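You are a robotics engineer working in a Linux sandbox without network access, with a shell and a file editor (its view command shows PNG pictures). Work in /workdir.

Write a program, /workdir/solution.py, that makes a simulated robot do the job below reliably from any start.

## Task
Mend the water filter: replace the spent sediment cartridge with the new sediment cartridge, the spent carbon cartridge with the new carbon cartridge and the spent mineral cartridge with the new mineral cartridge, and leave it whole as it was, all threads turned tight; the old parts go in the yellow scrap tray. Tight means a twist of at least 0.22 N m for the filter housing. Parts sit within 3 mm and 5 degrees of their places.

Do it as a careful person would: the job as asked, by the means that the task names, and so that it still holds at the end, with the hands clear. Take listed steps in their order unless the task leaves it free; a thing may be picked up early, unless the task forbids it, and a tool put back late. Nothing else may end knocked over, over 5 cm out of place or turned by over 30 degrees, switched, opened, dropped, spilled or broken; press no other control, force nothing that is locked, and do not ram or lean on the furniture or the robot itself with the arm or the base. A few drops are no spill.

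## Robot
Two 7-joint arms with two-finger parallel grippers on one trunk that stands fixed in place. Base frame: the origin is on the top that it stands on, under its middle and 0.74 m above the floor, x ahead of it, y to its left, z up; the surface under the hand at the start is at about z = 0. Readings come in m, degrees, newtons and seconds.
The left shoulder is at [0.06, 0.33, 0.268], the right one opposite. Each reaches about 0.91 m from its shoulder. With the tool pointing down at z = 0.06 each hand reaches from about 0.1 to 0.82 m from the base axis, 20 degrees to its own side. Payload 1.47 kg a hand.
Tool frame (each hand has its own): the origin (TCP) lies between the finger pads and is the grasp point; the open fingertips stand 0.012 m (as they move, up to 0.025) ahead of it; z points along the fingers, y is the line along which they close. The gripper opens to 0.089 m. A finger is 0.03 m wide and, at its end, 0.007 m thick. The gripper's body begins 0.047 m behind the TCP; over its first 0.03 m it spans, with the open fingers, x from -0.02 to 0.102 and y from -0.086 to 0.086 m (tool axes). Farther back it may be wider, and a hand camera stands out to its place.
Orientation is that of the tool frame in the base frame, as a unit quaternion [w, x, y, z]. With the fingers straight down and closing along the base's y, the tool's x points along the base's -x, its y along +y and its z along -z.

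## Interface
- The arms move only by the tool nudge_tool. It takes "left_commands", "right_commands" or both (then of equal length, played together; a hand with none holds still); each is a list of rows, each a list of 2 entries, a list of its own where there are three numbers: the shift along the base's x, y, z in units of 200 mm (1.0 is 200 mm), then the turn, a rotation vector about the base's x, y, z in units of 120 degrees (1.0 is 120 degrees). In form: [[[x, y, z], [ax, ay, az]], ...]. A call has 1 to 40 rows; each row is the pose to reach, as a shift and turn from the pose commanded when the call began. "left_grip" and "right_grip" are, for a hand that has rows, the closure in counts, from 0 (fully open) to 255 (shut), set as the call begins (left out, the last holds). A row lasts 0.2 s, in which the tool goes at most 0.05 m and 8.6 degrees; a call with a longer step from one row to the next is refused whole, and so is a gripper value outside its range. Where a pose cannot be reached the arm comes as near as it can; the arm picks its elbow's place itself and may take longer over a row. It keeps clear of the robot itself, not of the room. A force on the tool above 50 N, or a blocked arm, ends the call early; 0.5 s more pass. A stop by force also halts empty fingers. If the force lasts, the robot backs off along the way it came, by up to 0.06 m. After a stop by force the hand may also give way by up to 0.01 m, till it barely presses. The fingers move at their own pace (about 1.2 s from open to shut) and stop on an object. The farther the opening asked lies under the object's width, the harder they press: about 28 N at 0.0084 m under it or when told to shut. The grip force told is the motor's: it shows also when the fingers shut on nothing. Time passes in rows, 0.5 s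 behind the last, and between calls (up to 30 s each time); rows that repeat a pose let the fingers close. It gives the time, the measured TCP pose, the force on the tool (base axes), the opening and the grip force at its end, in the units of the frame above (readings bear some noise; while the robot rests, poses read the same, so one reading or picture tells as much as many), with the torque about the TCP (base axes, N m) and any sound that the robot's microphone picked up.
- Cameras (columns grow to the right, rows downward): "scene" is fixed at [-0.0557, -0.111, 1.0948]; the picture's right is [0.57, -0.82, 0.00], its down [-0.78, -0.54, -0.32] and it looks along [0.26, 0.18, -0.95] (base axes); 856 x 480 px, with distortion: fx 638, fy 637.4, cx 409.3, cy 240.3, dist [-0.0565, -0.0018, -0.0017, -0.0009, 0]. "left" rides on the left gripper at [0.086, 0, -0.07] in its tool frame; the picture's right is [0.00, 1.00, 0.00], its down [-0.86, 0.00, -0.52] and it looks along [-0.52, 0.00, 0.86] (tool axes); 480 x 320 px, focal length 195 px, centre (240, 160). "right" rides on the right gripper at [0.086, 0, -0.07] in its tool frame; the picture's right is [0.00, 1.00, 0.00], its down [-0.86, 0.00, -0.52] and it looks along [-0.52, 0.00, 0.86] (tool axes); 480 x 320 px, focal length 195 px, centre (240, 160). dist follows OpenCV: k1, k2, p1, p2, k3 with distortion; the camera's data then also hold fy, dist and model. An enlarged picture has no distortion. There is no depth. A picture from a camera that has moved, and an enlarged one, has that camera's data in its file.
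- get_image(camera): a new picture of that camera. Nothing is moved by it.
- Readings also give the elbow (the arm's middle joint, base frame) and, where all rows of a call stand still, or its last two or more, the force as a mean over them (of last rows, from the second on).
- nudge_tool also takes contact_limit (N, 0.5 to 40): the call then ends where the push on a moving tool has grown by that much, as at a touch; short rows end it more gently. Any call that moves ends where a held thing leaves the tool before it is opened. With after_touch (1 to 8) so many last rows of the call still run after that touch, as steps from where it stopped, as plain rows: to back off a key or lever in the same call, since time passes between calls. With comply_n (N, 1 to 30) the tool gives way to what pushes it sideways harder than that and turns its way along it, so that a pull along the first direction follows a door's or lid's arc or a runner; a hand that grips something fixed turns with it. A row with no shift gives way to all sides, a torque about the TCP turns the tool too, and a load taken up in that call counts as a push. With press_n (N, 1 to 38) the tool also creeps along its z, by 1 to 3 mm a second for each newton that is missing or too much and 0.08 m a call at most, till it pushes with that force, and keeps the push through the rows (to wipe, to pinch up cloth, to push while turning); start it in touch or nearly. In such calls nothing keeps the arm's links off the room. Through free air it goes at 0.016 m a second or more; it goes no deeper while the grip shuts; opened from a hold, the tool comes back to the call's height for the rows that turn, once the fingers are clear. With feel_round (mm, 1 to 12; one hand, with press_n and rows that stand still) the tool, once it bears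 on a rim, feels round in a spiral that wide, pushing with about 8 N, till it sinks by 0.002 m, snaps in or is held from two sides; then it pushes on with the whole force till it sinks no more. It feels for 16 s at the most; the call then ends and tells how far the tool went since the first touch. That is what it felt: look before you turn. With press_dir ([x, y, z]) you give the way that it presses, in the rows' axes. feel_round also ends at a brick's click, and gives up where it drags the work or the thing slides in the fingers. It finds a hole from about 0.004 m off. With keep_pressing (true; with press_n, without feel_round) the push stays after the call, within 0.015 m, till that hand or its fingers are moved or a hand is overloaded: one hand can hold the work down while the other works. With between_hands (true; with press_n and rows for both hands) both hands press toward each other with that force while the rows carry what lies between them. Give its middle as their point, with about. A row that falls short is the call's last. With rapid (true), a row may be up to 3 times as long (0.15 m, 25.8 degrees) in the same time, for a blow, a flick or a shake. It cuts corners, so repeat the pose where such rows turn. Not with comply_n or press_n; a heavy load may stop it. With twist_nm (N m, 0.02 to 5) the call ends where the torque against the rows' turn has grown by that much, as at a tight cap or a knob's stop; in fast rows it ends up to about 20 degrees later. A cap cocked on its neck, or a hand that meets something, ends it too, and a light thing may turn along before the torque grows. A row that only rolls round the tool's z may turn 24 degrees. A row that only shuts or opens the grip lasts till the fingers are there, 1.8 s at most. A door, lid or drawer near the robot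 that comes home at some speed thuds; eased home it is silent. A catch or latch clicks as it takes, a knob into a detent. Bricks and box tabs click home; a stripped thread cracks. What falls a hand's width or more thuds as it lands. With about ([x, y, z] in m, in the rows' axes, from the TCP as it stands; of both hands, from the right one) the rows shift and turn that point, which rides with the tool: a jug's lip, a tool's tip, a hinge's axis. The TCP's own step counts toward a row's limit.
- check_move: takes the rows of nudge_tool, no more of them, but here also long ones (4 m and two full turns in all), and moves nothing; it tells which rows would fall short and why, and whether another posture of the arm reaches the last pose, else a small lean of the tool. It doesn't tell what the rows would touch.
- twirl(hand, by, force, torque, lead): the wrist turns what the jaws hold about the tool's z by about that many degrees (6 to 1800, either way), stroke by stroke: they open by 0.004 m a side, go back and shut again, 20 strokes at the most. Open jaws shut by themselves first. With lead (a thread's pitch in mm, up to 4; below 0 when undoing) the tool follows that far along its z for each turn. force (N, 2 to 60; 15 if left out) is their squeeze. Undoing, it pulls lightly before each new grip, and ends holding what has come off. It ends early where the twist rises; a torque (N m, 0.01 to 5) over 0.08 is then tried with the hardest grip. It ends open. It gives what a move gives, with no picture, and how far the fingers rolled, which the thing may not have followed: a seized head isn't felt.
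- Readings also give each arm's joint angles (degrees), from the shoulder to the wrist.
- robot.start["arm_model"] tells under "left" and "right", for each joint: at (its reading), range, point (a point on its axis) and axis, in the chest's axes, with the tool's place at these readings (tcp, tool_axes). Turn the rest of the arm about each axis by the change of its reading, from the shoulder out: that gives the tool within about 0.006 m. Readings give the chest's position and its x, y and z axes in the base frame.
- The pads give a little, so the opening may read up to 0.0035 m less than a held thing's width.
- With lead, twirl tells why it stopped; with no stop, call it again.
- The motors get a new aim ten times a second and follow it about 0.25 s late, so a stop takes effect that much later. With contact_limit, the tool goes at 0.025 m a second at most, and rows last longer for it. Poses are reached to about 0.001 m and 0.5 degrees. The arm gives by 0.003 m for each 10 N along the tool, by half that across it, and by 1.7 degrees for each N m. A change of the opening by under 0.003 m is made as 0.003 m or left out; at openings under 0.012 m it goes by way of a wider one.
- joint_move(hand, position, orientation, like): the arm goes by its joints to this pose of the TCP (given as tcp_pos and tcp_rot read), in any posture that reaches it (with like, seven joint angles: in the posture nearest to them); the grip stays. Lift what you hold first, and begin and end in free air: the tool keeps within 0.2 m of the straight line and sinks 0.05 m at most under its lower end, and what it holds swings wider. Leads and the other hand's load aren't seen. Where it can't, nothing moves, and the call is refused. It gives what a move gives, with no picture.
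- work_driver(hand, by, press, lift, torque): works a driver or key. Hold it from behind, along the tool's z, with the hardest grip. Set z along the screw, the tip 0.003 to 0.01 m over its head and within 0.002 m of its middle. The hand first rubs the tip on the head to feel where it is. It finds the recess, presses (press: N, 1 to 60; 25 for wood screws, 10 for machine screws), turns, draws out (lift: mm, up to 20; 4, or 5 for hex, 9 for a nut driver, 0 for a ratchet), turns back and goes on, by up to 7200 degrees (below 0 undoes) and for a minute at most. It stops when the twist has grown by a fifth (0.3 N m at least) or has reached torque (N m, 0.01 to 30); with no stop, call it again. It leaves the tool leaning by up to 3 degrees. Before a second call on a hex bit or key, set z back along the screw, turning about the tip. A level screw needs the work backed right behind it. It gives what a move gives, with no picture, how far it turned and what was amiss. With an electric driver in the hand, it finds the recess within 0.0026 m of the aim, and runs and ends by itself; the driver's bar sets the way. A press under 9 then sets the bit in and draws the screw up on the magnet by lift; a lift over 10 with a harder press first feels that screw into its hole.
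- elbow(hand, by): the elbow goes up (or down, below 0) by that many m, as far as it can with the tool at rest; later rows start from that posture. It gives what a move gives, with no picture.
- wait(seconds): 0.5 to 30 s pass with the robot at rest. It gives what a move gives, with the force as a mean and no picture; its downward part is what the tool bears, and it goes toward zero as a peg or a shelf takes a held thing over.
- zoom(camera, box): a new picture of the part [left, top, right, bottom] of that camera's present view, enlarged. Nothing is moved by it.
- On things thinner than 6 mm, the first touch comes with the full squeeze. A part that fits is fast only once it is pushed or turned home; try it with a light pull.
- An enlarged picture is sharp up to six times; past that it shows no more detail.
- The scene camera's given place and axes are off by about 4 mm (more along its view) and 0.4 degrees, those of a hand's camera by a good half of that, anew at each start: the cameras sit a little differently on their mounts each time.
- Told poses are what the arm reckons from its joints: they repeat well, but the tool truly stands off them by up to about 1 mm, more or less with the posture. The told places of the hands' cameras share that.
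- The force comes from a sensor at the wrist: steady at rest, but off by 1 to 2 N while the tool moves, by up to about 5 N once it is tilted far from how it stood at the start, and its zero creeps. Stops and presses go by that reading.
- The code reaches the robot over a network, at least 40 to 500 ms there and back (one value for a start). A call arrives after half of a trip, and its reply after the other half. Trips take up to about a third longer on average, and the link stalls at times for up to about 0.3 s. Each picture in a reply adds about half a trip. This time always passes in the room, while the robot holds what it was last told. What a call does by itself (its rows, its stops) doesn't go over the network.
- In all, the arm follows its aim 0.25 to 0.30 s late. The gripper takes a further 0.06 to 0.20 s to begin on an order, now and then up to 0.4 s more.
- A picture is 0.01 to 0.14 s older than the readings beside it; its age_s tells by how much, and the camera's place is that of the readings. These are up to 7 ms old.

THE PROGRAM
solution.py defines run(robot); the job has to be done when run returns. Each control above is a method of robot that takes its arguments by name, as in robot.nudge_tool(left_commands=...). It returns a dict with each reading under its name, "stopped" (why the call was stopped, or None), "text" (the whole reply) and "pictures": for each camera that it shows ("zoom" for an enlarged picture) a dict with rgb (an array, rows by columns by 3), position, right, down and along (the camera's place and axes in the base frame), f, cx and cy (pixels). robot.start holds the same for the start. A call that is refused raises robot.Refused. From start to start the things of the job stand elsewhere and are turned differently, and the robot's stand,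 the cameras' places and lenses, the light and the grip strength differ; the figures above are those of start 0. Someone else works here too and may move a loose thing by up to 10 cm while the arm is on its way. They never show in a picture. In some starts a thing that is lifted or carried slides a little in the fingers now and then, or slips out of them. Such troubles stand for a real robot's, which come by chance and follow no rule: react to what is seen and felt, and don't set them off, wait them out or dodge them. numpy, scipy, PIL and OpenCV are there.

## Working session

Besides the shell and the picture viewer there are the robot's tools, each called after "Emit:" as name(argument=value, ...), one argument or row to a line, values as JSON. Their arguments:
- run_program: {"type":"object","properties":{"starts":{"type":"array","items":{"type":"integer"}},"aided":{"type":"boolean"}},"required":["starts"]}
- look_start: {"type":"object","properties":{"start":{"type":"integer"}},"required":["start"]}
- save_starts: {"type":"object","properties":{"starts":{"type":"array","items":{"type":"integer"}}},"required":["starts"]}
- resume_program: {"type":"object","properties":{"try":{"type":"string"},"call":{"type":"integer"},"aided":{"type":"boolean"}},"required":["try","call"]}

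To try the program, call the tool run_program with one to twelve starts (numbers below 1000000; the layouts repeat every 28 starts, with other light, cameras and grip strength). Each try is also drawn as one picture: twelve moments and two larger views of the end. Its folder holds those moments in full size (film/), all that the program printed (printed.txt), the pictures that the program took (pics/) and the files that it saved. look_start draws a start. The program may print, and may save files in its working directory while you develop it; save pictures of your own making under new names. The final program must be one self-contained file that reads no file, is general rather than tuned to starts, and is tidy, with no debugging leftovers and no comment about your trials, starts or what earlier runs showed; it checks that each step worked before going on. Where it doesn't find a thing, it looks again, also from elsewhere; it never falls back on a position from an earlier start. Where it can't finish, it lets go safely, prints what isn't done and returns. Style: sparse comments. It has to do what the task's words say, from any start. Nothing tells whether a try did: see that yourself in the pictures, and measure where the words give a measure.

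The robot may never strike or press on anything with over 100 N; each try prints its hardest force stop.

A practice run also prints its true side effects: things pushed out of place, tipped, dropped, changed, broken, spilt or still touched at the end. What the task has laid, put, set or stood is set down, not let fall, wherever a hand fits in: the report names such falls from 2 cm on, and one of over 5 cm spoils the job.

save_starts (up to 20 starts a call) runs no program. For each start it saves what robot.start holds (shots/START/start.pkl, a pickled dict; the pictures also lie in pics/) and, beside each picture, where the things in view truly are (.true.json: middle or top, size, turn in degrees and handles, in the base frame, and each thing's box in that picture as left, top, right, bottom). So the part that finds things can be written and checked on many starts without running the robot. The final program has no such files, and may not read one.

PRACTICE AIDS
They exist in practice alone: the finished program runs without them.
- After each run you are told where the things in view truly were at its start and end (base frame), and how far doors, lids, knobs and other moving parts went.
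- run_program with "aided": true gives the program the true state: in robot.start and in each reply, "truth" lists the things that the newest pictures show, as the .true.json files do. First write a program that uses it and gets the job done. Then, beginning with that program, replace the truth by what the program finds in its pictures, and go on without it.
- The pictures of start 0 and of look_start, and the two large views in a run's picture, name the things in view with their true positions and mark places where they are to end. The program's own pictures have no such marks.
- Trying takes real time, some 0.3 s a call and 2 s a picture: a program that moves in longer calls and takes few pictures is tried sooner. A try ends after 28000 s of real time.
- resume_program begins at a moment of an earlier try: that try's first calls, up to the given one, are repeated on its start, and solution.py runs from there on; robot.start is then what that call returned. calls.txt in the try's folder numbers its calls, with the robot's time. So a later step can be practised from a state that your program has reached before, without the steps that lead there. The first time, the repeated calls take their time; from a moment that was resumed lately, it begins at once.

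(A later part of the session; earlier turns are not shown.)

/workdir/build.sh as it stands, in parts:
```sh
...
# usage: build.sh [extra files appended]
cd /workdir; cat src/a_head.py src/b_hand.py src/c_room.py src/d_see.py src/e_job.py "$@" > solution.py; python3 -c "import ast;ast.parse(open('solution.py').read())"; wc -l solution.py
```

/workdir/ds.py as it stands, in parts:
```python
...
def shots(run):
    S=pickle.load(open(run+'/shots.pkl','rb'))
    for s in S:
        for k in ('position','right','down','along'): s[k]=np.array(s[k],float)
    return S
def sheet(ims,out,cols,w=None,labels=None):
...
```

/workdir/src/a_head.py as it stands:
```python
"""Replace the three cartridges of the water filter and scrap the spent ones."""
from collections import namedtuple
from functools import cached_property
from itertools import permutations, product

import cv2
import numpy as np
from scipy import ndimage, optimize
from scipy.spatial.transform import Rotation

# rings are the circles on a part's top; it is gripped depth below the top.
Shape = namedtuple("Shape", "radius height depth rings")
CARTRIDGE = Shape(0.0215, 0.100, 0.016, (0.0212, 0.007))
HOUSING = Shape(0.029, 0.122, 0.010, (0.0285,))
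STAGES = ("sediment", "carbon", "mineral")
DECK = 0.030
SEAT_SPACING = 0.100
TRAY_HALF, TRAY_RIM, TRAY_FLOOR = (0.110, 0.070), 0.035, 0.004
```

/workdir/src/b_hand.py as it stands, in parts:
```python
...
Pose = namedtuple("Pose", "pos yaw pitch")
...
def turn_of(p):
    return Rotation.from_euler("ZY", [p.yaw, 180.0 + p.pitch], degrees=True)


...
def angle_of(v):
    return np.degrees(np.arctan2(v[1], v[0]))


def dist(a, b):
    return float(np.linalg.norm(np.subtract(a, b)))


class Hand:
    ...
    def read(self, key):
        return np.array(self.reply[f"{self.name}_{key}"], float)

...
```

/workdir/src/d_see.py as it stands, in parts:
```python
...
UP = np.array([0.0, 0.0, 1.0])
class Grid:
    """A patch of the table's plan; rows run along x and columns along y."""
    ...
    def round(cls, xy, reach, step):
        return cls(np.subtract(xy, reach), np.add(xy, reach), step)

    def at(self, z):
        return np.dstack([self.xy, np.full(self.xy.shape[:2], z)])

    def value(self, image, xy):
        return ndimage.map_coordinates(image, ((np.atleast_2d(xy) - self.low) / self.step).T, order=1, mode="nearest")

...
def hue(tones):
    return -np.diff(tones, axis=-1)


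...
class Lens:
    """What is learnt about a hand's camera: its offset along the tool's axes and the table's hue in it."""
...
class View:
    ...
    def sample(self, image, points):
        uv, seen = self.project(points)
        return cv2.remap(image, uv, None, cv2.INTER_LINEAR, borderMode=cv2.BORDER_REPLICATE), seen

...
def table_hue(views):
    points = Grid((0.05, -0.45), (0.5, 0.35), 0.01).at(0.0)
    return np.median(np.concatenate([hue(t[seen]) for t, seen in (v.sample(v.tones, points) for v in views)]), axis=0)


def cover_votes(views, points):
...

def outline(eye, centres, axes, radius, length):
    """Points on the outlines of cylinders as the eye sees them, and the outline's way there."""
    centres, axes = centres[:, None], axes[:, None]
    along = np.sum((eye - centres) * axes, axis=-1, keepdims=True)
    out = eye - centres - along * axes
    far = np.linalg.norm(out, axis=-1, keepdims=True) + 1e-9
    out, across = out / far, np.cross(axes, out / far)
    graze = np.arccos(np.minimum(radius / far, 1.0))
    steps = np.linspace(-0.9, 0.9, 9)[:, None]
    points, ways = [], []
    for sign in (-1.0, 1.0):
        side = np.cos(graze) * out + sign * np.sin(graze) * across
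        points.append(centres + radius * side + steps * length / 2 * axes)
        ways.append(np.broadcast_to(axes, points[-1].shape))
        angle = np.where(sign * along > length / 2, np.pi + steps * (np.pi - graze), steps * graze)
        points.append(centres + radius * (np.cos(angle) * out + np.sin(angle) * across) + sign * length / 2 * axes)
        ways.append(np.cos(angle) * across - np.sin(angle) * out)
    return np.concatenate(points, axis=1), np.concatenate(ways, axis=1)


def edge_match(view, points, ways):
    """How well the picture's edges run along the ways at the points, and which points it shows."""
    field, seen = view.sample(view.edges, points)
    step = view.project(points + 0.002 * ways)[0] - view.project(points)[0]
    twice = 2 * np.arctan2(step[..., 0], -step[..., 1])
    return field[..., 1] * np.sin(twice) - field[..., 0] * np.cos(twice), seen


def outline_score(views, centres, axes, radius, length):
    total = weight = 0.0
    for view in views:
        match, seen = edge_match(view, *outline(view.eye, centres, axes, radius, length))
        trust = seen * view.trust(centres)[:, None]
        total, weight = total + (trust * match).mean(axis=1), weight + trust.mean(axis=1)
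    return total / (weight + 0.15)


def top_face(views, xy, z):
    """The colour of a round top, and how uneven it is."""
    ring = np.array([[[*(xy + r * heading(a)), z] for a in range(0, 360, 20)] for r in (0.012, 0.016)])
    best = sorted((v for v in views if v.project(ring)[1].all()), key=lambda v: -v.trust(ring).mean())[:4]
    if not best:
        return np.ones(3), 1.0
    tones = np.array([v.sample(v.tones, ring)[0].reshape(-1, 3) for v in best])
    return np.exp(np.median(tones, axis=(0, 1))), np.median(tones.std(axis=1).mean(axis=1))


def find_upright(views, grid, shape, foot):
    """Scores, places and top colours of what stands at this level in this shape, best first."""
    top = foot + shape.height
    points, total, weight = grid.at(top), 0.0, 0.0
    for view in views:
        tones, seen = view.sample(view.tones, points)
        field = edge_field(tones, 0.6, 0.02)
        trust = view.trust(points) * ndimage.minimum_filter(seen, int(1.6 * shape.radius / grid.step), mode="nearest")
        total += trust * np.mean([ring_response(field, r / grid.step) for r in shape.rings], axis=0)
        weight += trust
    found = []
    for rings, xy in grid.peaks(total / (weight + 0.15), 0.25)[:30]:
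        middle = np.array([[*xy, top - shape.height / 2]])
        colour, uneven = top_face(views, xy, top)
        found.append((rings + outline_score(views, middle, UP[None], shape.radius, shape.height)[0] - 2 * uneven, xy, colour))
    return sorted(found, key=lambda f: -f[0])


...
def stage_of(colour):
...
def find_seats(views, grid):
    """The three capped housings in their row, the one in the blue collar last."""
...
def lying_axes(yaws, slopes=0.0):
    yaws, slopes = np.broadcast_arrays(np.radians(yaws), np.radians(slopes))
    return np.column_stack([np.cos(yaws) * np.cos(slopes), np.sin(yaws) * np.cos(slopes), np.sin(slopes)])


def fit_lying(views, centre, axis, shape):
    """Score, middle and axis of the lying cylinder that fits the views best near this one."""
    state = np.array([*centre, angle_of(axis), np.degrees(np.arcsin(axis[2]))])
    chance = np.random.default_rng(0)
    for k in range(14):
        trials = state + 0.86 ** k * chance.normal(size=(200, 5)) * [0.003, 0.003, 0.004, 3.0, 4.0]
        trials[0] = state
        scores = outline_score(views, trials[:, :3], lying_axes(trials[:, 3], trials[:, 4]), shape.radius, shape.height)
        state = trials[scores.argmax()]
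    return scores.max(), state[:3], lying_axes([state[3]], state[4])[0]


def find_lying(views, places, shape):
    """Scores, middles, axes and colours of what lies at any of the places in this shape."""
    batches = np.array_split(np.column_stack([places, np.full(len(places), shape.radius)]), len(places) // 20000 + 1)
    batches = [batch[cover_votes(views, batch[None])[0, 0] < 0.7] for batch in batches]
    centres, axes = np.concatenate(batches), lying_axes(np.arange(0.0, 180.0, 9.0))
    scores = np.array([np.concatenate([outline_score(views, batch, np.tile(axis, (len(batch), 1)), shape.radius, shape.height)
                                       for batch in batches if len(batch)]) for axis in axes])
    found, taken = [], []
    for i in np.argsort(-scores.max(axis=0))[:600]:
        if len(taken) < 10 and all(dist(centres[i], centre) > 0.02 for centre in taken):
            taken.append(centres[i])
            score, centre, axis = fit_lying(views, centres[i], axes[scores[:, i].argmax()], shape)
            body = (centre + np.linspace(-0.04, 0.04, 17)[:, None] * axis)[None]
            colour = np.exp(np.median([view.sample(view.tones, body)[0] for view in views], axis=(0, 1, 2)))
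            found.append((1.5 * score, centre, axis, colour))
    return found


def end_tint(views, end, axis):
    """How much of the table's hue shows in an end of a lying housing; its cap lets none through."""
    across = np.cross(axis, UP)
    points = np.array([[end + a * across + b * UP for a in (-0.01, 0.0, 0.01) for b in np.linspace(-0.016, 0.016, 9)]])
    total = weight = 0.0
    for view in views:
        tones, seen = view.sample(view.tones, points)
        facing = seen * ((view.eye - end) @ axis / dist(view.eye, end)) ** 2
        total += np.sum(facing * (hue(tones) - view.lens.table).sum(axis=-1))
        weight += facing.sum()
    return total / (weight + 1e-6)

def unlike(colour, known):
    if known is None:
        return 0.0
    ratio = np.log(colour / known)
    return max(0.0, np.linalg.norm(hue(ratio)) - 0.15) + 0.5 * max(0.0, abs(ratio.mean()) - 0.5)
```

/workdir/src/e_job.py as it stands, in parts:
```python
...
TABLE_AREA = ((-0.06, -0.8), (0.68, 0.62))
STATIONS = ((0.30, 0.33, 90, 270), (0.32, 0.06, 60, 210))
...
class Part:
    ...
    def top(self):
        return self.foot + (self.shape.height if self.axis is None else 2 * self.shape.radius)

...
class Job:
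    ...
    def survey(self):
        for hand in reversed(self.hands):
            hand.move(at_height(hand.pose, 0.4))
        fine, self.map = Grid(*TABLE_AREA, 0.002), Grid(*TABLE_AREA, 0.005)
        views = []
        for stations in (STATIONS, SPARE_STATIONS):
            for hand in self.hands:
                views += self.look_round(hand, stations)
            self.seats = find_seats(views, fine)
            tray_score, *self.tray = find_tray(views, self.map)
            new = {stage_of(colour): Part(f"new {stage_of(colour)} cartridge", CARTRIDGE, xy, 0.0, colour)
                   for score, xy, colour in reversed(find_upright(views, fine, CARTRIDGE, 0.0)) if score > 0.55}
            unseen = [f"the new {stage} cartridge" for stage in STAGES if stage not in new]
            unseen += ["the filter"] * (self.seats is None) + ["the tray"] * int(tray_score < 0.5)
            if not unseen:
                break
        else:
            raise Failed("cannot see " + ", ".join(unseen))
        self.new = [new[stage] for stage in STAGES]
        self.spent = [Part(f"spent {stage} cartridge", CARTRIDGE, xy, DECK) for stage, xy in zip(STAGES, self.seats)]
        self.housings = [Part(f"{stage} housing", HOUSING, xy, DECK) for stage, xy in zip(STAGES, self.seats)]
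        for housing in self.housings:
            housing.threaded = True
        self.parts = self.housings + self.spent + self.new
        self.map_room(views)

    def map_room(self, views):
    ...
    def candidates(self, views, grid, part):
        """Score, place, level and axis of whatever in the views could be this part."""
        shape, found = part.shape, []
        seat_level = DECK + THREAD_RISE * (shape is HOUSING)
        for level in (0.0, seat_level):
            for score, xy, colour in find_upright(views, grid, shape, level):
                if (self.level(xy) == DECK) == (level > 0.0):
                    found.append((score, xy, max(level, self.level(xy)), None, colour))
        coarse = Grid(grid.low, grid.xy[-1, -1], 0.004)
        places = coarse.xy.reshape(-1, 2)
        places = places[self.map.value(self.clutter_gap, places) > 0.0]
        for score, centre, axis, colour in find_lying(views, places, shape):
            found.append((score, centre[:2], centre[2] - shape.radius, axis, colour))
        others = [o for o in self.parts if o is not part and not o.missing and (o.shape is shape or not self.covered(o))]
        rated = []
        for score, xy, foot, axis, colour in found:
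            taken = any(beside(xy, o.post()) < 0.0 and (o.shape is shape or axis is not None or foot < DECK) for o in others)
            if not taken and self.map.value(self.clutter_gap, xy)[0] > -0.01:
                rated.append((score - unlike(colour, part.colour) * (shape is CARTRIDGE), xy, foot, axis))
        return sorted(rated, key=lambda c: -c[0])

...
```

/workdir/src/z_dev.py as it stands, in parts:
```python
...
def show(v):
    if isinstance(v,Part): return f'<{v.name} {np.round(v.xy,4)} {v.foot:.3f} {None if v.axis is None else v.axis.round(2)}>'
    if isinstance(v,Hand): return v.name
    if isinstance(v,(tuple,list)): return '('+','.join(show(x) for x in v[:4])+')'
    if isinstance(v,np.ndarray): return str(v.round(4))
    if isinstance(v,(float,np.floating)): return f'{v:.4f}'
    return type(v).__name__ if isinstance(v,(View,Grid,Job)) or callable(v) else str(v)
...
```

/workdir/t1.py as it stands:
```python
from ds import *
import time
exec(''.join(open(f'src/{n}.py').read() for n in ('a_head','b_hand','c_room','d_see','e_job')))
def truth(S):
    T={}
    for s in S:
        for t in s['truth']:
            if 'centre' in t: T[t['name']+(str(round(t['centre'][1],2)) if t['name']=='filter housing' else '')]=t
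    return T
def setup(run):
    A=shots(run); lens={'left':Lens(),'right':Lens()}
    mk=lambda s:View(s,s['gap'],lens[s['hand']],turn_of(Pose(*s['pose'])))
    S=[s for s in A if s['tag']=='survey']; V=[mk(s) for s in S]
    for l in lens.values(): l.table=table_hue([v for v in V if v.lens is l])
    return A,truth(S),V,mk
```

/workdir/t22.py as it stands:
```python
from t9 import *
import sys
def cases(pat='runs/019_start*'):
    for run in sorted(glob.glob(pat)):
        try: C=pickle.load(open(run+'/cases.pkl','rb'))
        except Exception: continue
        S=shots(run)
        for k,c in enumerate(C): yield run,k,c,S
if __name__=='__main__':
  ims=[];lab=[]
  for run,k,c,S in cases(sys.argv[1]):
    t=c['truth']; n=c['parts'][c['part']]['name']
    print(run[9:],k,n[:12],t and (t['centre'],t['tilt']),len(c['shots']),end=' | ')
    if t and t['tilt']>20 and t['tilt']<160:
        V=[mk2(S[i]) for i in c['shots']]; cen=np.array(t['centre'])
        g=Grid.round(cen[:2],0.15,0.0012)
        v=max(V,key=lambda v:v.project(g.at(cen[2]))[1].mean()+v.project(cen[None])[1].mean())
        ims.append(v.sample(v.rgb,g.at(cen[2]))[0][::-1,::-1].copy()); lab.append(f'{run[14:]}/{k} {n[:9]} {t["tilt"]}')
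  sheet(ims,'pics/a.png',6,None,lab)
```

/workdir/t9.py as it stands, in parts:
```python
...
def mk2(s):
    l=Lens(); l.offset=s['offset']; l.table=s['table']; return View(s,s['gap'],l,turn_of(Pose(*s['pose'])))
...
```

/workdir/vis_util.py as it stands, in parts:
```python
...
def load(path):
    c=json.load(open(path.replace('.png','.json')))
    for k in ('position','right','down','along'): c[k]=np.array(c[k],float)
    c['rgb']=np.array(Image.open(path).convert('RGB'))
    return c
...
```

View /workdir/pics/a.png

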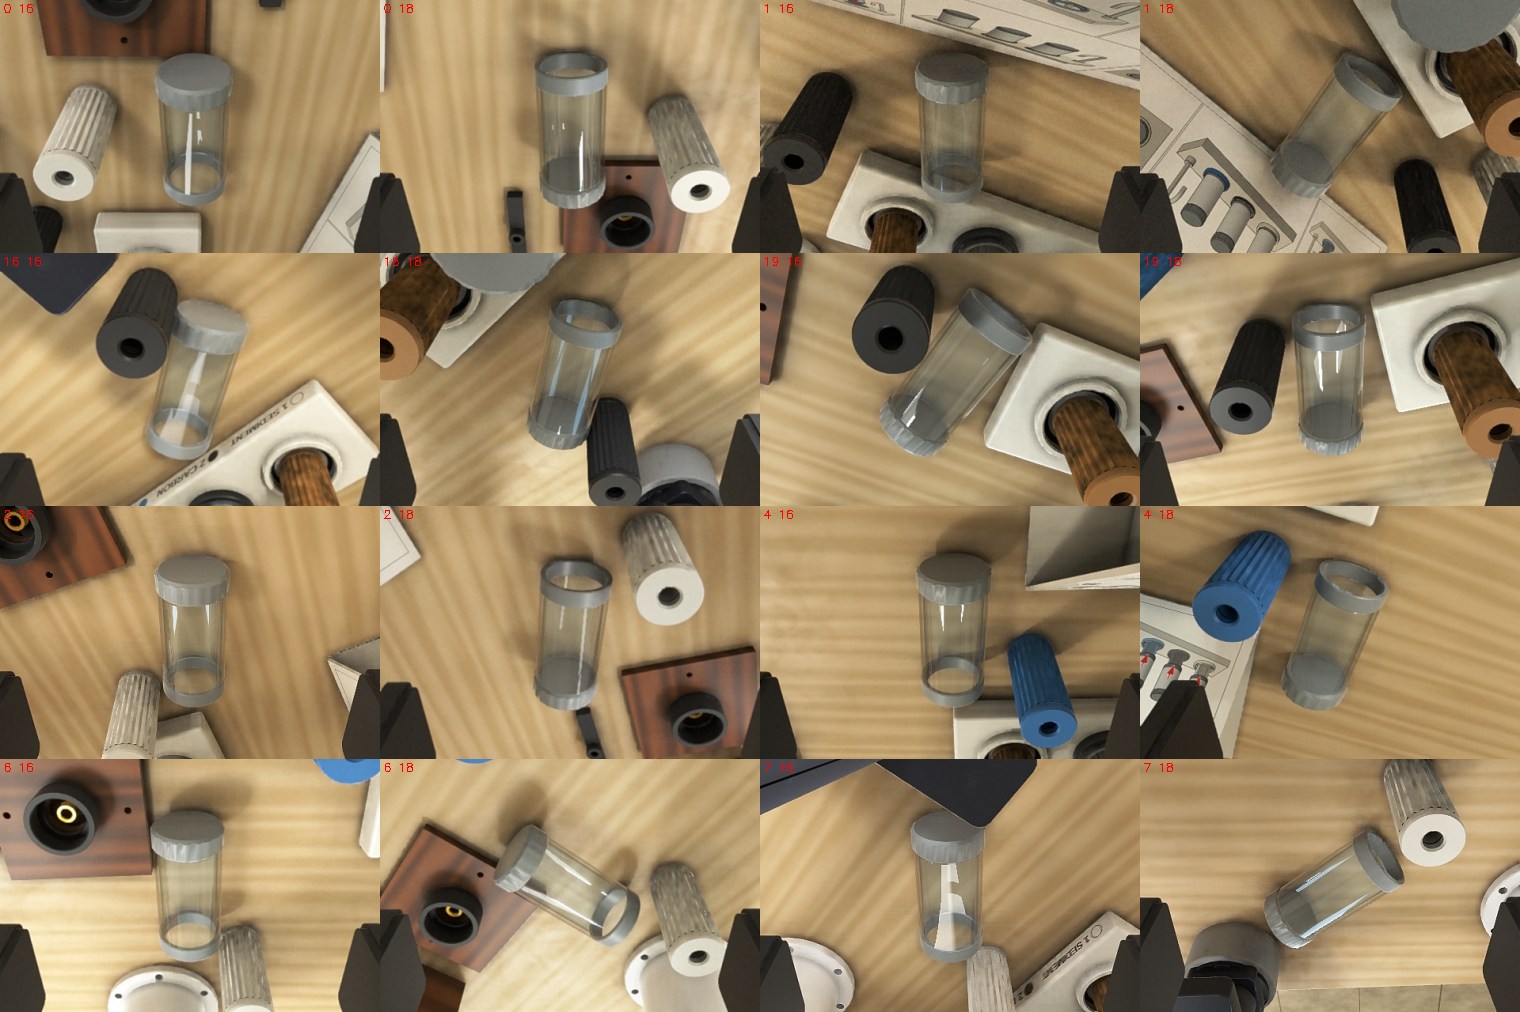

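```bash
cd /workdir && cat > t27.py <<'E'
from t22 import *
W=namedtuple('W','radius height sides hoops')
def wire(eye, centres, axes, shape):
    feet, axes = (centres - shape.height / 2 * axes)[:, None], axes[:, None]
    along = np.sum((eye - feet) * axes, axis=-1, keepdims=True)
    out = eye - feet - along * axes
    far = np.linalg.norm(out, axis=-1, keepdims=True) + 1e-9
    out, across = out / far, np.cross(axes, out / far)
    points, ways, shown = [], [], []
    for (low, high, radius), sign in product(shape.sides, (-1.0, 1.0)):
        graze = np.arccos(np.minimum(radius / far, 1.0))
        levels = np.arange(low + 0.004, high, 0.008)[:, None]
        points.append(feet + levels * axes + radius * (np.cos(graze) * out + sign * np.sin(graze) * across))
        ways.append(np.broadcast_to(axes, points[-1].shape))
        shown.append(np.ones(points[-1].shape[:2], bool))
    for level, radius, facing in shape.hoops:
        angle = np.radians(np.arange(0.0, 360.0, 22.5))[:, None]
        points.append(feet + level * axes + radius * (np.cos(angle) * out + np.sin(angle) * across))
        ways.append(np.cos(angle) * across - np.sin(angle) * out)
        near = (far * np.cos(angle) > radius) & (radius > shape.radius / 2)
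        shown.append((near | (facing * (along - level) >= 0.0))[..., 0])
    return [np.concatenate(each, axis=1) for each in (points, ways, shown)]
def wire_score(views, centres, axes, shape):
    total = weight = 0.0
    for view in views:
        points, ways, shown = wire(view.eye, centres, axes, shape)
        match, seen = edge_match(view, points, ways)
        trust = seen * shown * view.trust(centres)[:, None]
        total, weight = total + (trust * match).mean(axis=1), weight + trust.mean(axis=1)
    return total / (weight + 0.12)
def fit(views, centre, axis, shape):
    state = np.array([*centre, angle_of(axis), np.degrees(np.arcsin(axis[2]))])
    chance = np.random.default_rng(0)
    for k in range(14):
        trials = state + 0.86 ** k * chance.normal(size=(200, 5)) * [0.003, 0.003, 0.004, 3.0, 4.0]
        trials[0] = state
        scores = wire_score(views, trials[:, :3], lying_axes(trials[:, 3], trials[:, 4]), shape)
        state = trials[scores.argmax()]
    return scores.max(), state[:3], lying_axes([state[3]], state[4])[0]
def mkH(g): return W(0.029,0.122,((0,g[0],g[1]),(g[0],g[3],g[2]),(g[3],0.122,g[4])),((g[5],g[1],0),(g[0],g[1],0),(g[3],g[4],-1),(g[6],g[4],1)))
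if __name__=='__main__':
  D=[]
  AX={'0':(-.02,1),'1':(.9,.42),'2':(.34,.94),'4':(1,-.04),'6':(1,0),'7':(-.6,.8),'16':(-.55,.83),'19':(-.97,.25)}
  for run in sorted(glob.glob('runs/019_start*')):
    S=shots(run); ix=[i for i,s in enumerate(S) if s['tag'].endswith('study') and s['f']>250][:2]
    c=np.array(pickle.load(open(run+'/cases.pkl','rb'))[0]['truth']['centre']); a=np.array([*AX[run[14:]],0.]); a/=np.linalg.norm(a)
    D.append([[mk2(S[i]) for i in ix],c,a,c.copy()])
  g=np.array([0.012,0.0265,0.025,0.106,0.029,0,0.122])
  for it in range(3):
    for d in D: sc,d[1],d[2]=fit(d[0],d[1],d[2],mkH(g))
    tot=lambda g:np.mean([wire_score(d[0],d[1][None],d[2][None],mkH(g))[0] for d in D])
    for j in range(7):
        c=[g+np.eye(7)[j]*e for e in np.arange(-0.004,0.0041,0.00025)]; g=max(c,key=tot)
    print(g.round(4),tot(g))
  for d in D:
    f=fit(d[0],d[1],d[2],mkH(g)); b=fit(d[0],d[1],-d[2],mkH(g)); print(round(f[0],2),round(b[0],2),((f[1]-d[3])*1e3).round(1),f[2].round(2))
E
python3 t27.py
```

```text
[ 0.0125  0.0265  0.0253  0.106   0.0288 -0.0005  0.1218] 0.4815208261517937
[ 0.0128  0.0268  0.0253  0.106   0.0288 -0.0005  0.121 ] 0.48782858155510284
[ 0.013   0.0268  0.0253  0.1055  0.0288 -0.0005  0.1205] 0.4955921039014577
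0.51 0.46 [-0.4 -0.1  1.8] [-0.01  1.    0.08]
0.41 0.4 [-3.5 -1.5 -2.4] [0.9  0.44 0.01]
0.47 0.46 [ 4.  -1.7  0.2] [-0.55  0.84 -0.02]
0.52 0.44 [2.2 0.1 3.6] [-0.97  0.23 -0.02]
0.53 0.49 [0.7 0.8 2.7] [ 0.34  0.94 -0.  ]
0.54 0.49 [-0.3  2.5  4.1] [ 1.   -0.05  0.  ]
0.53 0.47 [-1.8  2.7 -1.4] [ 1.   -0.04  0.01]
0.48 0.44 [-0.6 -0.7  2.8] [-0.6   0.8  -0.01]
```

```bash
cd /workdir && cat > t28.py <<'E'
from t27 import *
D=[]
AX={'0':(-.02,1),'1':(.9,.42),'2':(.34,.94),'4':(1,-.04),'6':(1,0),'7':(-.6,.8),'16':(-.55,.83),'19':(-.97,.25)}
for run in sorted(glob.glob('runs/019_start*')):
    S=shots(run); ix=[i for i,s in enumerate(S) if s['tag'].endswith('study') and s['f']>250][:2]
    case=pickle.load(open(run+'/cases.pkl','rb'))[0]
    c=np.array(case['truth']['centre']); a=np.array([*AX[run[14:]],0.]); a/=np.linalg.norm(a)
    D.append([[mk2(S[i]) for i in ix],c,a,[mk2(S[i]) for i in case['shots']]])
base=((0,0.0268,0),(0.013,0.0268,0),(0.106,0.029,-1),(0.1215,0.029,1)); sides=((0,0.013,0.0268),(0.013,0.106,0.0253),(0.106,0.122,0.029))
for extra in ((),((0,0.0225,0),),((0,0.0235,0),),((0.013,0.0225,0),),((0.013,0.0235,0),),((0,0.023,0),(0.013,0.023,0))):
    sh=W(0.029,0.122,sides,base+extra); print(extra)
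    for k in (0,3):
      print('   ',[ (round(f,2),round(f-b,2)) for d in D for f,b in [(fit(d[k],d[1],d[2],sh)[0].item(),fit(d[k],d[1],-d[2],sh)[0].item())]])
def plain(views,end,axis):
    across=np.cross(axis,UP); pts=np.array([[end+r*(np.cos(a)*across+np.sin(a)*UP) for r in (0.006,0.012,0.018) for a in np.radians(np.arange(0,360,20))]])
    v=max(views,key=lambda v:(v.eye-end)@axis/dist(v.eye,end)); t,seen=v.sample(v.tones,pts)
    return hue(t[0]).sum(-1).std()
sh=W(0.029,0.122,sides,base)
for d in D:
    _,c,a=fit(d[0],d[1],d[2],sh); _,c2,a2=fit(d[0],d[1],-d[2],sh)
    print([round(float(plain(d[0],cc+s*0.061*aa,s*aa)),3) for cc,aa in((c,a),(c2,-a2)) for s in (1,-1)])
E
python3 t28.py
```

```text
()
    [(0.5, 0.04), (0.45, 0.07), (0.47, 0.01), (0.52, 0.08), (0.53, 0.05), (0.52, 0.08), (0.52, 0.07), (0.47, 0.04)]
    [(0.41, -0.0), (0.34, 0.05), (0.3, 0.02), (0.43, 0.05), (0.38, -0.0), (0.42, 0.05), (0.3, 0.05), (0.43, 0.03)]
((0, 0.0225, 0),)
    [(0.47, 0.06), (0.42, 0.04), (0.44, 0.03), (0.52, 0.13), (0.51, 0.08), (0.49, 0.04), (0.48, 0.03), (0.45, 0.06)]
    [(0.43, 0.06), (0.37, 0.12), (0.34, 0.03), (0.43, 0.09), (0.4, 0.01), (0.42, 0.06), (0.32, 0.09), (0.43, 0.06)]
((0, 0.0235, 0),)
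    [(0.48, 0.06), (0.44, 0.05), (0.46, 0.05), (0.52, 0.17), (0.51, 0.07), (0.51, 0.06), (0.5, 0.05), (0.47, 0.07)]
    [(0.43, 0.05), (0.33, 0.08), (0.33, 0.04), (0.44, 0.09), (0.4, 0.02), (0.42, 0.06), (0.32, 0.09), (0.43, 0.06)]
((0.013, 0.0225, 0),)
    [(0.44, 0.05), (0.4, 0.07), (0.42, 0.02), (0.45, 0.05), (0.46, 0.04), (0.48, 0.05), (0.51, 0.13), (0.42, 0.05)]
    [(0.4, -0.01), (0.33, 0.06), (0.31, 0.04), (0.37, 0.04), (0.38, 0.04), (0.43, 0.1), (0.27, 0.04), (0.43, 0.07)]
((0.013, 0.0235, 0),)
    [(0.45, 0.06), (0.42, 0.08), (0.44, 0.04), (0.45, 0.05), (0.47, 0.05), (0.49, 0.06), (0.52, 0.13), (0.44, 0.07)]
    [(0.4, -0.02), (0.33, 0.06), (0.31, 0.04), (0.37, 0.03), (0.39, 0.04), (0.43, 0.11), (0.3, 0.07), (0.44, 0.07)]
((0, 0.023, 0), (0.013, 0.023, 0))
    [(0.44, 0.09), (0.4, 0.08), (0.41, 0.04), (0.46, 0.11), (0.46, 0.06), (0.47, 0.09), (0.48, 0.1), (0.42, 0.08)]
    [(0.42, 0.05), (0.32, 0.08), (0.34, 0.09), (0.39, 0.06), (0.36, 0.01), (0.43, 0.1), (0.27, 0.06), (0.43, 0.09)]
[0.005, 0.098, 0.005, 0.08]
[0.023, 0.06, 0.02, 0.06]
[0.014, 0.122, 0.024, 0.093]
[0.029, 0.104, 0.036, 0.076]
[0.008, 0.134, 0.008, 0.103]
[0.015, 0.123, 0.106, 0.071]
[0.014, 0.093, 0.013, 0.086]
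[0.039, 0.034, 0.038, 0.078]
```

```bash
cd /workdir && cp -r src src_v1 && python3 - <<'E'
import re
a=open('src/a_head.py').read()
a=a.replace('''# rings are the circles on a part's top; it is gripped depth below the top.
Shape = namedtuple("Shape", "radius height depth rings")
CARTRIDGE = Shape(0.0215, 0.100, 0.016, (0.0212, 0.007))
HOUSING = Shape(0.029, 0.122, 0.010, (0.0285,))
''','''# A part is gripped depth below its top, which shows rings of these radii. Its sides are (from, to, radius);
# its hoops are (level, radius, way of the face they bound, or 0 where they show through the glass).
Shape = namedtuple("Shape", "radius height depth rings sides hoops")
CARTRIDGE = Shape(0.0215, 0.100, 0.016, (0.0212, 0.007), ((0.0, 0.1, 0.021),),
                  ((0.0, 0.0212, -1), (0.0, 0.007, -1), (0.1, 0.007, 1), (0.1, 0.0212, 1)))
HOUSING = Shape(0.029, 0.122, 0.010, (0.0285,), ((0.0, 0.013, 0.0268), (0.013, 0.106, 0.0253), (0.106, 0.122, 0.029)),
                ((0.0, 0.0235, 0), (0.0, 0.0268, 0), (0.013, 0.0268, 0), (0.106, 0.029, -1), (0.1215, 0.029, 1)))
''')
open('src/a_head.py','w').write(a)
d=open('src/d_see.py').read()
i,j=d.index('def outline(eye'),d.index('def edge_match')
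d=d[:i]+'''def outline(eye, centres, axes, shape):
    """Points on the edges of parts as the eye sees them, the edges' ways there, and which of them show."""
    feet, axes = (centres - shape.height / 2 * axes)[:, None], axes[:, None]
    along = np.sum((eye - feet) * axes, axis=-1, keepdims=True)
    out = eye - feet - along * axes
    far = np.linalg.norm(out, axis=-1, keepdims=True) + 1e-9
    out, across = out / far, np.cross(axes, out / far)
    points, ways, shown = [], [], []
    for (low, high, radius), sign in product(shape.sides, (-1.0, 1.0)):
        graze = np.arccos(np.minimum(radius / far, 1.0))
        levels = np.arange(low + 0.004, high, 0.008)[:, None]
        points.append(feet + levels * axes + radius * (np.cos(graze) * out + sign * np.sin(graze) * across))
        ways.append(np.broadcast_to(axes, points[-1].shape))
        shown.append(np.ones(points[-1].shape[:2], bool))
    angle = np.radians(np.arange(0.0, 360.0, 22.5))[:, None]
    for level, radius, facing in shape.hoops:
        points.append(feet + level * axes + radius * (np.cos(angle) * out + np.sin(angle) * across))
        ways.append(np.cos(angle) * across - np.sin(angle) * out)
        near = (far * np.cos(angle) > radius) & (radius > shape.radius / 2)
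        shown.append((near | (facing * (along - level) >= 0.0))[..., 0])
    return [np.concatenate(each, axis=1) for each in (points, ways, shown)]


'''+d[j:]
i,j=d.index('def outline_score'),d.index('def top_face')
d=d[:i]+'''def outline_score(views, centres, axes, shape):
    total = weight = 0.0
    for view in views:
        points, ways, shown = outline(view.eye, centres, axes, shape)
        match, seen = edge_match(view, points, ways)
        trust = seen * shown * view.trust(centres)[:, None]
        total, weight = total + (trust * match).mean(axis=1), weight + trust.mean(axis=1)
    return total / (weight + 0.12)


'''+d[j:]
d=d.replace(', shape.radius, shape.height)',', shape)')
open('src/d_see.py','w').write(d)
E
cat > t30.py <<'E'
from t9 import *
import sys,json,re
def survey_views(run):
    S=shots(run); S=[s for s in S if s['tag'].startswith('survey')]
    if 'offset' not in S[0]: A,T,V,mk=setup(run); return V
    lens={'left':Lens(),'right':Lens()}; V=[View(s,s['gap'],lens[s['hand']],turn_of(Pose(*s['pose']))) for s in S][:8]
    for l in lens.values(): l.table=table_hue([v for v in V if v.lens is l])
    return V
def true_new(run):
    st=int(run.split('start')[1])%28
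    T={}
    for f in glob.glob(f'shots/{st}/pics/*.true.json')+glob.glob(f'shots/{st}/*.true.json'):
        J=json.load(open(f)); J=J if isinstance(J,list) else [v for v in J.values() if isinstance(v,list)][0]
        for t in J:
            if t['name'].startswith('new') and 'centre' in t: T[t['name']]=np.array(t['centre'][:2])
    return T
if __name__=='__main__':
  fine=Grid(*TABLE_AREA,0.002)
  for run in RUNS+sorted(glob.glob('runs/020_*')):
    V=survey_views(run); F=find_upright(V,fine,CARTRIDGE,0.0); H=find_upright(V,fine,HOUSING,DECK)
    print(run[5:].replace('_start','/'),' '.join(f'{f[0]:.2f}{(stage_of(f[2]) or "-")[0]}' for f in F[:5]),'H',' '.join(f'{f[0]:.2f}' for f in H[:4]),find_seats(V,fine) is not None)
E
python3 t30.py
```

```text
014/2 1.57m 1.37s 1.13c 0.08- 0.05s H 0.95 0.91 0.86 0.32 True
014/4 1.31m 1.20c 1.17s 0.30- -0.12s H 0.96 0.96 0.87 0.10 True
015/0 1.47s 1.43c 1.38m 0.11c 0.01c H 1.03 0.97 0.92 0.30 True
015/15 1.10s 1.06m 0.99c 0.24- 0.11s H 0.90 0.83 0.76 0.26 True
015/16 1.36s 1.17m 0.93c 0.13- 0.10- H 0.76 0.75 0.65 0.39 True
015/20 1.09s 1.05m 0.90c -0.07s -0.16s H 0.95 0.91 0.81 0.02 True
015/21 1.23m 1.04c 0.88s -0.04s -0.22s H 1.02 0.92 0.76 0.24 True
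015/22 1.48m 1.30c 0.90s 0.16s 0.09s H 0.91 0.78 0.77 0.24 True
015/23 1.25m 1.12s 1.03c 0.15s 0.12s H 0.88 0.86 0.85 0.22 True
015/24 1.31m 1.17s 0.82c 0.48- 0.23s H 0.85 0.83 0.71 0.11 True
015/27 1.58m 1.26c 1.26s 0.17s 0.10s H 0.98 0.95 0.86 0.31 True
015/5 1.33s 1.31m 1.25c 0.32c 0.25s H 0.94 0.91 0.86 0.19 True
015/6 1.49c 1.46m 1.26s 0.17c 0.15- H 1.01 0.98 0.91 0.29 True
015/7 1.17m 0.94c 0.81s 0.09- 0.05s H 0.94 0.84 0.83 0.39 True
016/1 1.44s 1.36c 1.34m -0.14s -0.20s H 0.88 0.88 0.86 0.23 True
016/10 1.56m 1.37s 1.32c 0.26c 0.25s H 0.98 0.92 0.91 0.15 True
016/11 1.30c 1.29m 1.25s 0.31- 0.27s H 0.88 0.83 0.73 0.36 True
016/12 1.47c 1.44m 1.18s 0.25s 0.17- H 1.07 0.98 0.93 0.15 True
016/13 1.49s 1.37m 1.29c 0.24s 0.08s H 0.88 0.88 0.76 0.31 True
016/14 1.54m 1.46s 1.40c 0.23- 0.18s H 1.01 0.98 0.92 0.26 True
016/15 1.12m 1.11s 1.09c 0.10s 0.06s H 0.85 0.80 0.77 0.26 True
016/17 1.48m 1.43c 1.36s 0.19- 0.10- H 1.01 1.00 0.95 0.06 True
016/18 1.34s 1.29m 1.09c 0.25- 0.24- H 0.97 0.90 0.88 0.26 True
016/3 1.46m 1.25c 1.06s 0.27s 0.27s H 0.94 0.90 0.81 0.32 True
016/8 1.44m 1.43c 1.15s 0.12s -0.09c H 0.97 0.96 0.92 0.11 True
016/9 1.32m 1.28s 1.28c 0.25s 0.20s H 0.83 0.81 0.79 0.46 True
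020/100 1.12s 0.95m 0.25c -0.05s -0.05- H 0.81 0.69 0.62 0.23 True
020/101 1.18m 1.16c 0.82s 0.20s 0.11c H 0.91 0.88 0.63 0.16 True
020/102 1.37m 1.23s 1.15c 0.25c 0.18s H 0.93 0.91 0.90 0.26 True
020/103 1.54m 1.49c 1.44s 0.15s 0.04s H 0.97 0.91 0.90 0.15 True
020/104 1.51s 1.44m 1.13c 0.24- 0.13s H 0.95 0.93 0.85 0.13 True
020/105 1.31m 1.31c 0.99s 0.04s -0.16s H 0.99 0.96 0.92 0.23 True
020/106 1.51m 1.22c 0.56s 0.23s 0.06s H 0.89 0.88 0.77 0.25 True
020/107 1.30m 1.17s 0.94c 0.15s -0.05c H 0.93 0.87 0.86 0.10 True
020/108 1.51m 1.41c 1.25s 0.08s 0.03- H 0.94 0.90 0.84 0.07 True
020/109 1.28c 1.10s 0.95m 0.30s 0.28- H 0.90 0.88 0.85 0.25 True
020/110 1.19m 0.78c 0.78s 0.16s 0.10s H 0.86 0.85 0.76 0.06 True
020/111 1.08s 1.07m 1.02c 0.25- 0.22s H 0.94 0.90 0.81 0.37 True
```

```bash
cd /workdir && cat > t31.py <<'E'
from t30 import *
ims=[];lab=[]
for run,xy in (('runs/020_start100',(0.115,-0.012)),('runs/020_start106',(0.076,0.197))):
    V=survey_views(run); g=Grid.round(xy,0.08,0.0008)
    for v in V:
        im,seen=v.sample(v.rgb,g.at(0.1)); im=im.copy(); im[~seen]//=3; cv2.circle(im,(100,100),27,(255,0,0),1); ims.append(im[::-1,::-1]); lab.append(f'{v.trust(np.array([*xy,0.1])):.2f} {outline_score([v],np.array([[*xy,0.05]]),UP[None],CARTRIDGE)[0]:.2f}')
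    print(top_face(V,np.array(xy),0.1))
sheet(ims,'pics/a.png',8,None,lab)
E
python3 t31.py
```

```text
(array([64.62418 , 60.602623, 55.074303], dtype=float32), np.float32(0.24398261))
(array([167.97426, 154.89368, 127.31295], dtype=float32), np.float32(0.13226278))
```

View /workdir/pics/a.png

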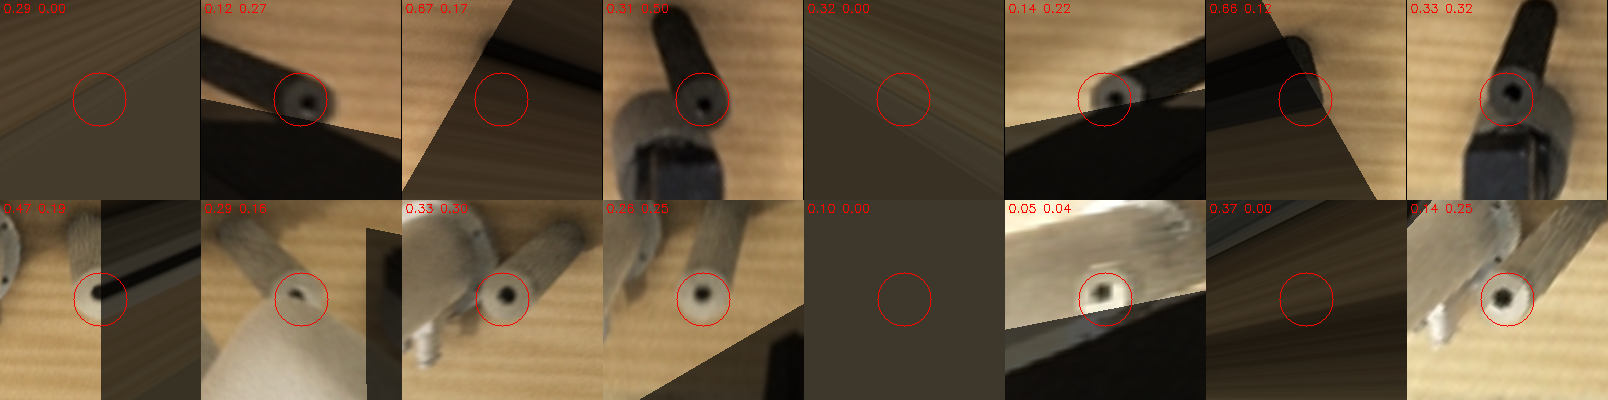

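```bash
cd /workdir && cat > t32.py <<'E'
from t22 import *
from t30 import survey_views
START=pickle.load(open(sorted(glob.glob('shots/*/start.pkl'))[0],'rb'))
class R:
    start=START
    class Refused(Exception): pass
    def check_move(s,**k): return {'text':''}
def job_for(run):
    V=survey_views(run); j=Job(R()); j.look_round=lambda h,st: V if h is j.left and st is STATIONS else []
    for h in j.hands: h.move=lambda *a,**k:True; h.rest=lambda:None
    j.views_over=lambda xy:[]
    j.survey(); return j
def load(j,c):
    for p,d in zip(j.parts,c['parts']):
        for k,v in d.items():
            if k not in('shape','top','wide'): setattr(p,k,v)
    j.seats=c['seats']; j.tray=c['tray']; return j.parts[c['part']]
if __name__=='__main__':
  J={}
  for run,k,c,S in cases(sys.argv[1]):
    if len(c['shots'])>3: continue
    if run not in J: J[run]=job_for(run)
    j=J[run]; part=load(j,c); V=[mk2(S[i]) for i in c['shots']]; t=c['truth']; t0=time.time()
    F=j.candidates(V,Grid(c['low'],c['high']+0.001,0.002),part)
    good=lambda f:t and dist(f[1],t['centre'][:2])<0.012 and (f[3] is None)==(abs(t['tilt']-90)>70)
    g=max([f[0] for f in F if good(f)],default=-1); b=max([f for f in F if not good(f) and not (t and dist(f[1],t['centre'][:2])<0.03 and f[3] is not None and t['tilt']>20)],key=lambda f:f[0],default=(-1,np.zeros(2),0,None))
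    print(run[14:],k,part.name[:12],t and t['tilt'],f'{g:.2f} / {b[0]:.2f}',b[1].round(2),b[3] is None,'' if g>max(b[0],0.5) else 'BAD',f'{time.time()-t0:.0f}s')
E
python3 t32.py 'runs/019_start*'
```

```text
0 0 sediment hou 85 0.65 / 0.57 [0.32 0.11] False  10s
0 1 spent sedime 90 0.80 / 0.42 [ 0.32 -0.19] False  9s
0 2 spent sedime 180 1.27 / 0.45 [ 0.26 -0.38] False  7s
0 3 spent sedime 180 1.29 / 0.43 [ 0.26 -0.38] False  7s
0 4 spent sedime 180 1.13 / 0.38 [ 0.43 -0.41] False  8s
0 5 spent sedime 90 0.89 / 0.44 [ 0.42 -0.41] False  7s
0 6 spent sedime 0 1.34 / 0.44 [ 0.43 -0.41] False  7s
0 7 spent sedime 0 1.31 / 0.44 [ 0.43 -0.41] False  7s
0 8 new sediment 0 1.49 / 0.86 [0.32 0.12] False  8s
0 9 sediment hou 0 1.16 / 0.54 [ 0.32 -0.06] False  13s
0 10 sediment hou 90 0.62 / 0.57 [0.33 0.12] False  12s
1 0 sediment hou 90 0.55 / 0.50 [0.34 0.26] False  15s
1 1 new sediment 0 1.28 / 0.86 [0.23 0.27] False  10s
16 0 sediment hou 90 0.50 / 0.52 [0.32 0.1 ] False BAD 10s
16 1 spent sedime 0 1.35 / 0.55 [ 0.33 -0.48] False  8s
16 2 new sediment 90 0.86 / 0.81 [0.32 0.02] False  9s
16 3 new sediment 0 1.49 / 0.96 [0.32 0.02] False  6s
19 0 sediment hou 90 0.66 / 0.54 [0.33 0.21] False  10s
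19 1 spent sedime 90 0.83 / 0.47 [ 0.33 -0.1 ] False  10s
19 2 spent sedime None -1.00 / 1.46 [ 0.51 -0.28] True BAD 7s
19 3 spent sedime None -1.00 / 1.38 [ 0.51 -0.28] True BAD 9s
19 5 new sediment None -1.00 / 0.94 [0.15 0.29] False BAD 11s
19 6 new sediment None -1.00 / 0.87 [0.15 0.28] False BAD 12s
2 0 sediment hou 90 0.61 / 0.63 [ 0.32 -0.09] False BAD 8s
2 1 spent sedime 90 0.65 / 0.55 [ 0.31 -0.4 ] False  11s
4 0 sediment hou 90 0.63 / 0.62 [0.32 0.21] False  9s
4 1 spent sedime 90 0.78 / 0.68 [ 0.32 -0.1 ] False  10s
6 0 sediment hou 90 -1.00 / 0.50 [0.06 0.  ] True BAD 14s
6 1 spent sedime 52 -1.00 / 0.48 [ 0.32 -0.2 ] False BAD 9s
6 2 spent sedime 90 0.90 / 0.38 [ 0.36 -0.36] False  8s
6 3 spent sedime 90 0.90 / 0.50 [ 0.26 -0.55] False  8s
7 0 sediment hou 90 0.65 / 0.53 [ 0.32 -0.17] False  12s
7 1 spent sedime 0 1.15 / 0.49 [ 0.32 -0.09] False  13s
7 2 new sediment 90 1.06 / 0.81 [ 0.32 -0.17] False  10s
```

```bash
cd /workdir && python3 - <<'E'
d=open('src/d_see.py').read()
i,j=d.index('def fit_lying'),d.index('def unlike')
d=d[:i]+'''def fit_lying(views, centre, axis, shape):
    """Score, middle and axis, from foot to top, of the lying part that fits the views best near this one."""
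    chance, fits = np.random.default_rng(0), []
    for top in (axis, -axis):
        state = np.array([*centre, angle_of(top), np.degrees(np.arcsin(top[2]))])
        for k in range(14):
            trials = state + 0.86 ** k * chance.normal(size=(120, 5)) * [0.003, 0.003, 0.004, 3.0, 4.0]
            trials[0] = state
            scores = outline_score(views, trials[:, :3], lying_axes(trials[:, 3], trials[:, 4]), shape)
            state = trials[scores.argmax()]
        fits.append((scores.max(), state[:3], lying_axes([state[3]], state[4])[0]))
    return max(fits, key=lambda fit: fit[0])


def find_lying(views, earlier, places, shape):
    """Scores, middles, axes and colours of what lies or leans at the places and did not in the earlier views."""
    def batches(points):
        return np.array_split(points, len(points) // 4000 + 1)

    places = np.concatenate([batch[cover_votes(views, batch[None])[0, 0] < 0.7] for batch in batches(places + shape.radius * UP)])
    yaws = np.arange(0.0, 180.0, 10.0)
    scores = np.array([np.concatenate([outline_score(views, batch, np.tile(axis, (len(batch), 1)), shape)
                                       for batch in batches(places)]) for axis in lying_axes(yaws)])
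    best = np.argsort(-scores.max(axis=0))[:1000]
    centres, axes = places[best], lying_axes(yaws[scores.argmax(axis=0)[best]])
    fresh = scores.max(axis=0)[best] - outline_score(earlier, centres, axes, shape)
    found, taken = [], []
    for i in np.argsort(-fresh):
        if len(taken) == 8 or any(dist(centres[i], centre) < 0.02 for centre in taken):
            continue
        taken.append(centres[i])
        shifts = np.array(list(product(*[np.arange(-0.02, 0.021, 0.005)] * 2, (0.0, 0.012, 0.024), range(-45, 46, 15))))
        starts, slanted = centres[i] + shifts[:, :3], lying_axes(angle_of(axes[i]), shifts[:, 3])
        leaning = outline_score(views, starts, slanted, shape).argmax()
        score, centre, axis = max(fit_lying(views, centres[i], axes[i], shape),
                                  fit_lying(views, starts[leaning], slanted[leaning], shape), key=lambda fit: fit[0])
        score -= 0.7 * max(0.0, outline_score(earlier, centre[None], axis[None], shape)[0])
        body = (centre + np.linspace(-0.04, 0.04, 17)[:, None] * axis)[None]
        colour = np.exp(np.median([view.sample(view.tones, body)[0] for view in views], axis=(0, 1, 2)))
        found.append((1.8 * score, centre, axis, colour))
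    return found


'''+d[j:]
open('src/d_see.py','w').write(d)
e=open('src/e_job.py').read()
e=e.replace('''        places = places[self.map.value(self.clutter_gap, places) > 0.0]
        for score, centre, axis, colour in find_lying(views, places, shape):''','''        places = np.array([[*xy, self.level(xy)] for xy in places[self.map.value(self.clutter_gap, places) > -0.015]])
        for score, centre, axis, colour in find_lying(views, self.views, places, shape):''')
e=e.replace("[0] > -0.01:","[0] > -0.02:").replace("        self.map_room(views)","        self.views = views\n        self.map_room(views)")
open('src/e_job.py','w').write(e)
E
python3 t32.py 'runs/019_start*'
```

```text
0 0 sediment hou 85 0.78 / 0.61 [0.31 0.05] False  14s
0 1 spent sedime 90 0.96 / 0.54 [ 0.43 -0.41] False  11s
0 2 spent sedime 180 1.27 / 0.63 [ 0.42 -0.41] False  10s
0 3 spent sedime 180 1.29 / 0.58 [ 0.42 -0.41] False  11s
0 4 spent sedime 180 1.13 / 0.47 [ 0.41 -0.34] False  11s
0 5 spent sedime 90 1.08 / 0.59 [ 0.42 -0.41] False  10s
0 6 spent sedime 0 1.34 / 0.58 [ 0.42 -0.41] False  11s
0 7 spent sedime 0 1.31 / 0.62 [ 0.42 -0.41] False  11s
0 8 new sediment 0 1.49 / 0.83 [0.29 0.09] False  12s
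0 9 sediment hou 0 1.16 / 0.63 [ 0.35 -0.13] False  16s
0 10 sediment hou 90 0.87 / 0.54 [ 0.09 -0.09] False  16s
1 0 sediment hou 90 0.44 / 0.50 [0.05 0.12] False BAD 18s
1 1 new sediment 0 1.28 / 0.84 [0.23 0.27] False  13s
16 0 sediment hou 90 0.60 / 0.51 [ 0.29 -0.27] False  14s
16 1 spent sedime 0 1.35 / 0.61 [ 0.33 -0.48] False  11s
16 2 new sediment 90 1.03 / 0.52 [ 0.34 -0.01] False  11s
16 3 new sediment 0 1.49 / 0.88 [0.32 0.02] False  10s
19 0 sediment hou 90 0.75 / 0.45 [ 0.37 -0.03] False  15s
19 1 spent sedime 90 0.87 / 0.64 [0.28 0.24] False  13s
19 2 spent sedime None -1.00 / 1.46 [ 0.51 -0.28] True BAD 10s
19 3 spent sedime None -1.00 / 1.38 [ 0.51 -0.28] True BAD 10s
19 5 new sediment None -1.00 / 1.10 [0.15 0.29] False BAD 12s
19 6 new sediment None -1.00 / 1.00 [0.15 0.28] False BAD 11s
2 0 sediment hou 90 0.72 / 0.66 [ 0.3  -0.14] False  12s
2 1 spent sedime 90 0.75 / 0.60 [ 0.29 -0.37] False  12s
4 0 sediment hou 90 0.69 / 0.54 [0.27 0.53] False  12s
4 1 spent sedime 90 1.04 / 0.61 [ 0.48 -0.05] False  11s
6 0 sediment hou 90 0.58 / 0.59 [0.33 0.3 ] False BAD 15s
6 1 spent sedime 52 1.09 / 0.35 [ 0.36 -0.17] False  12s
6 2 spent sedime 90 1.09 / 0.46 [ 0.34 -0.37] False  11s
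6 3 spent sedime 90 1.08 / 0.65 [ 0.26 -0.55] False  11s
7 0 sediment hou 90 0.78 / 0.52 [0.29 0.13] False  16s
7 1 spent sedime 0 1.15 / 0.46 [ 0.31 -0.47] False  15s
7 2 new sediment 90 1.27 / 0.74 [ 0.33 -0.1 ] False  13s
```

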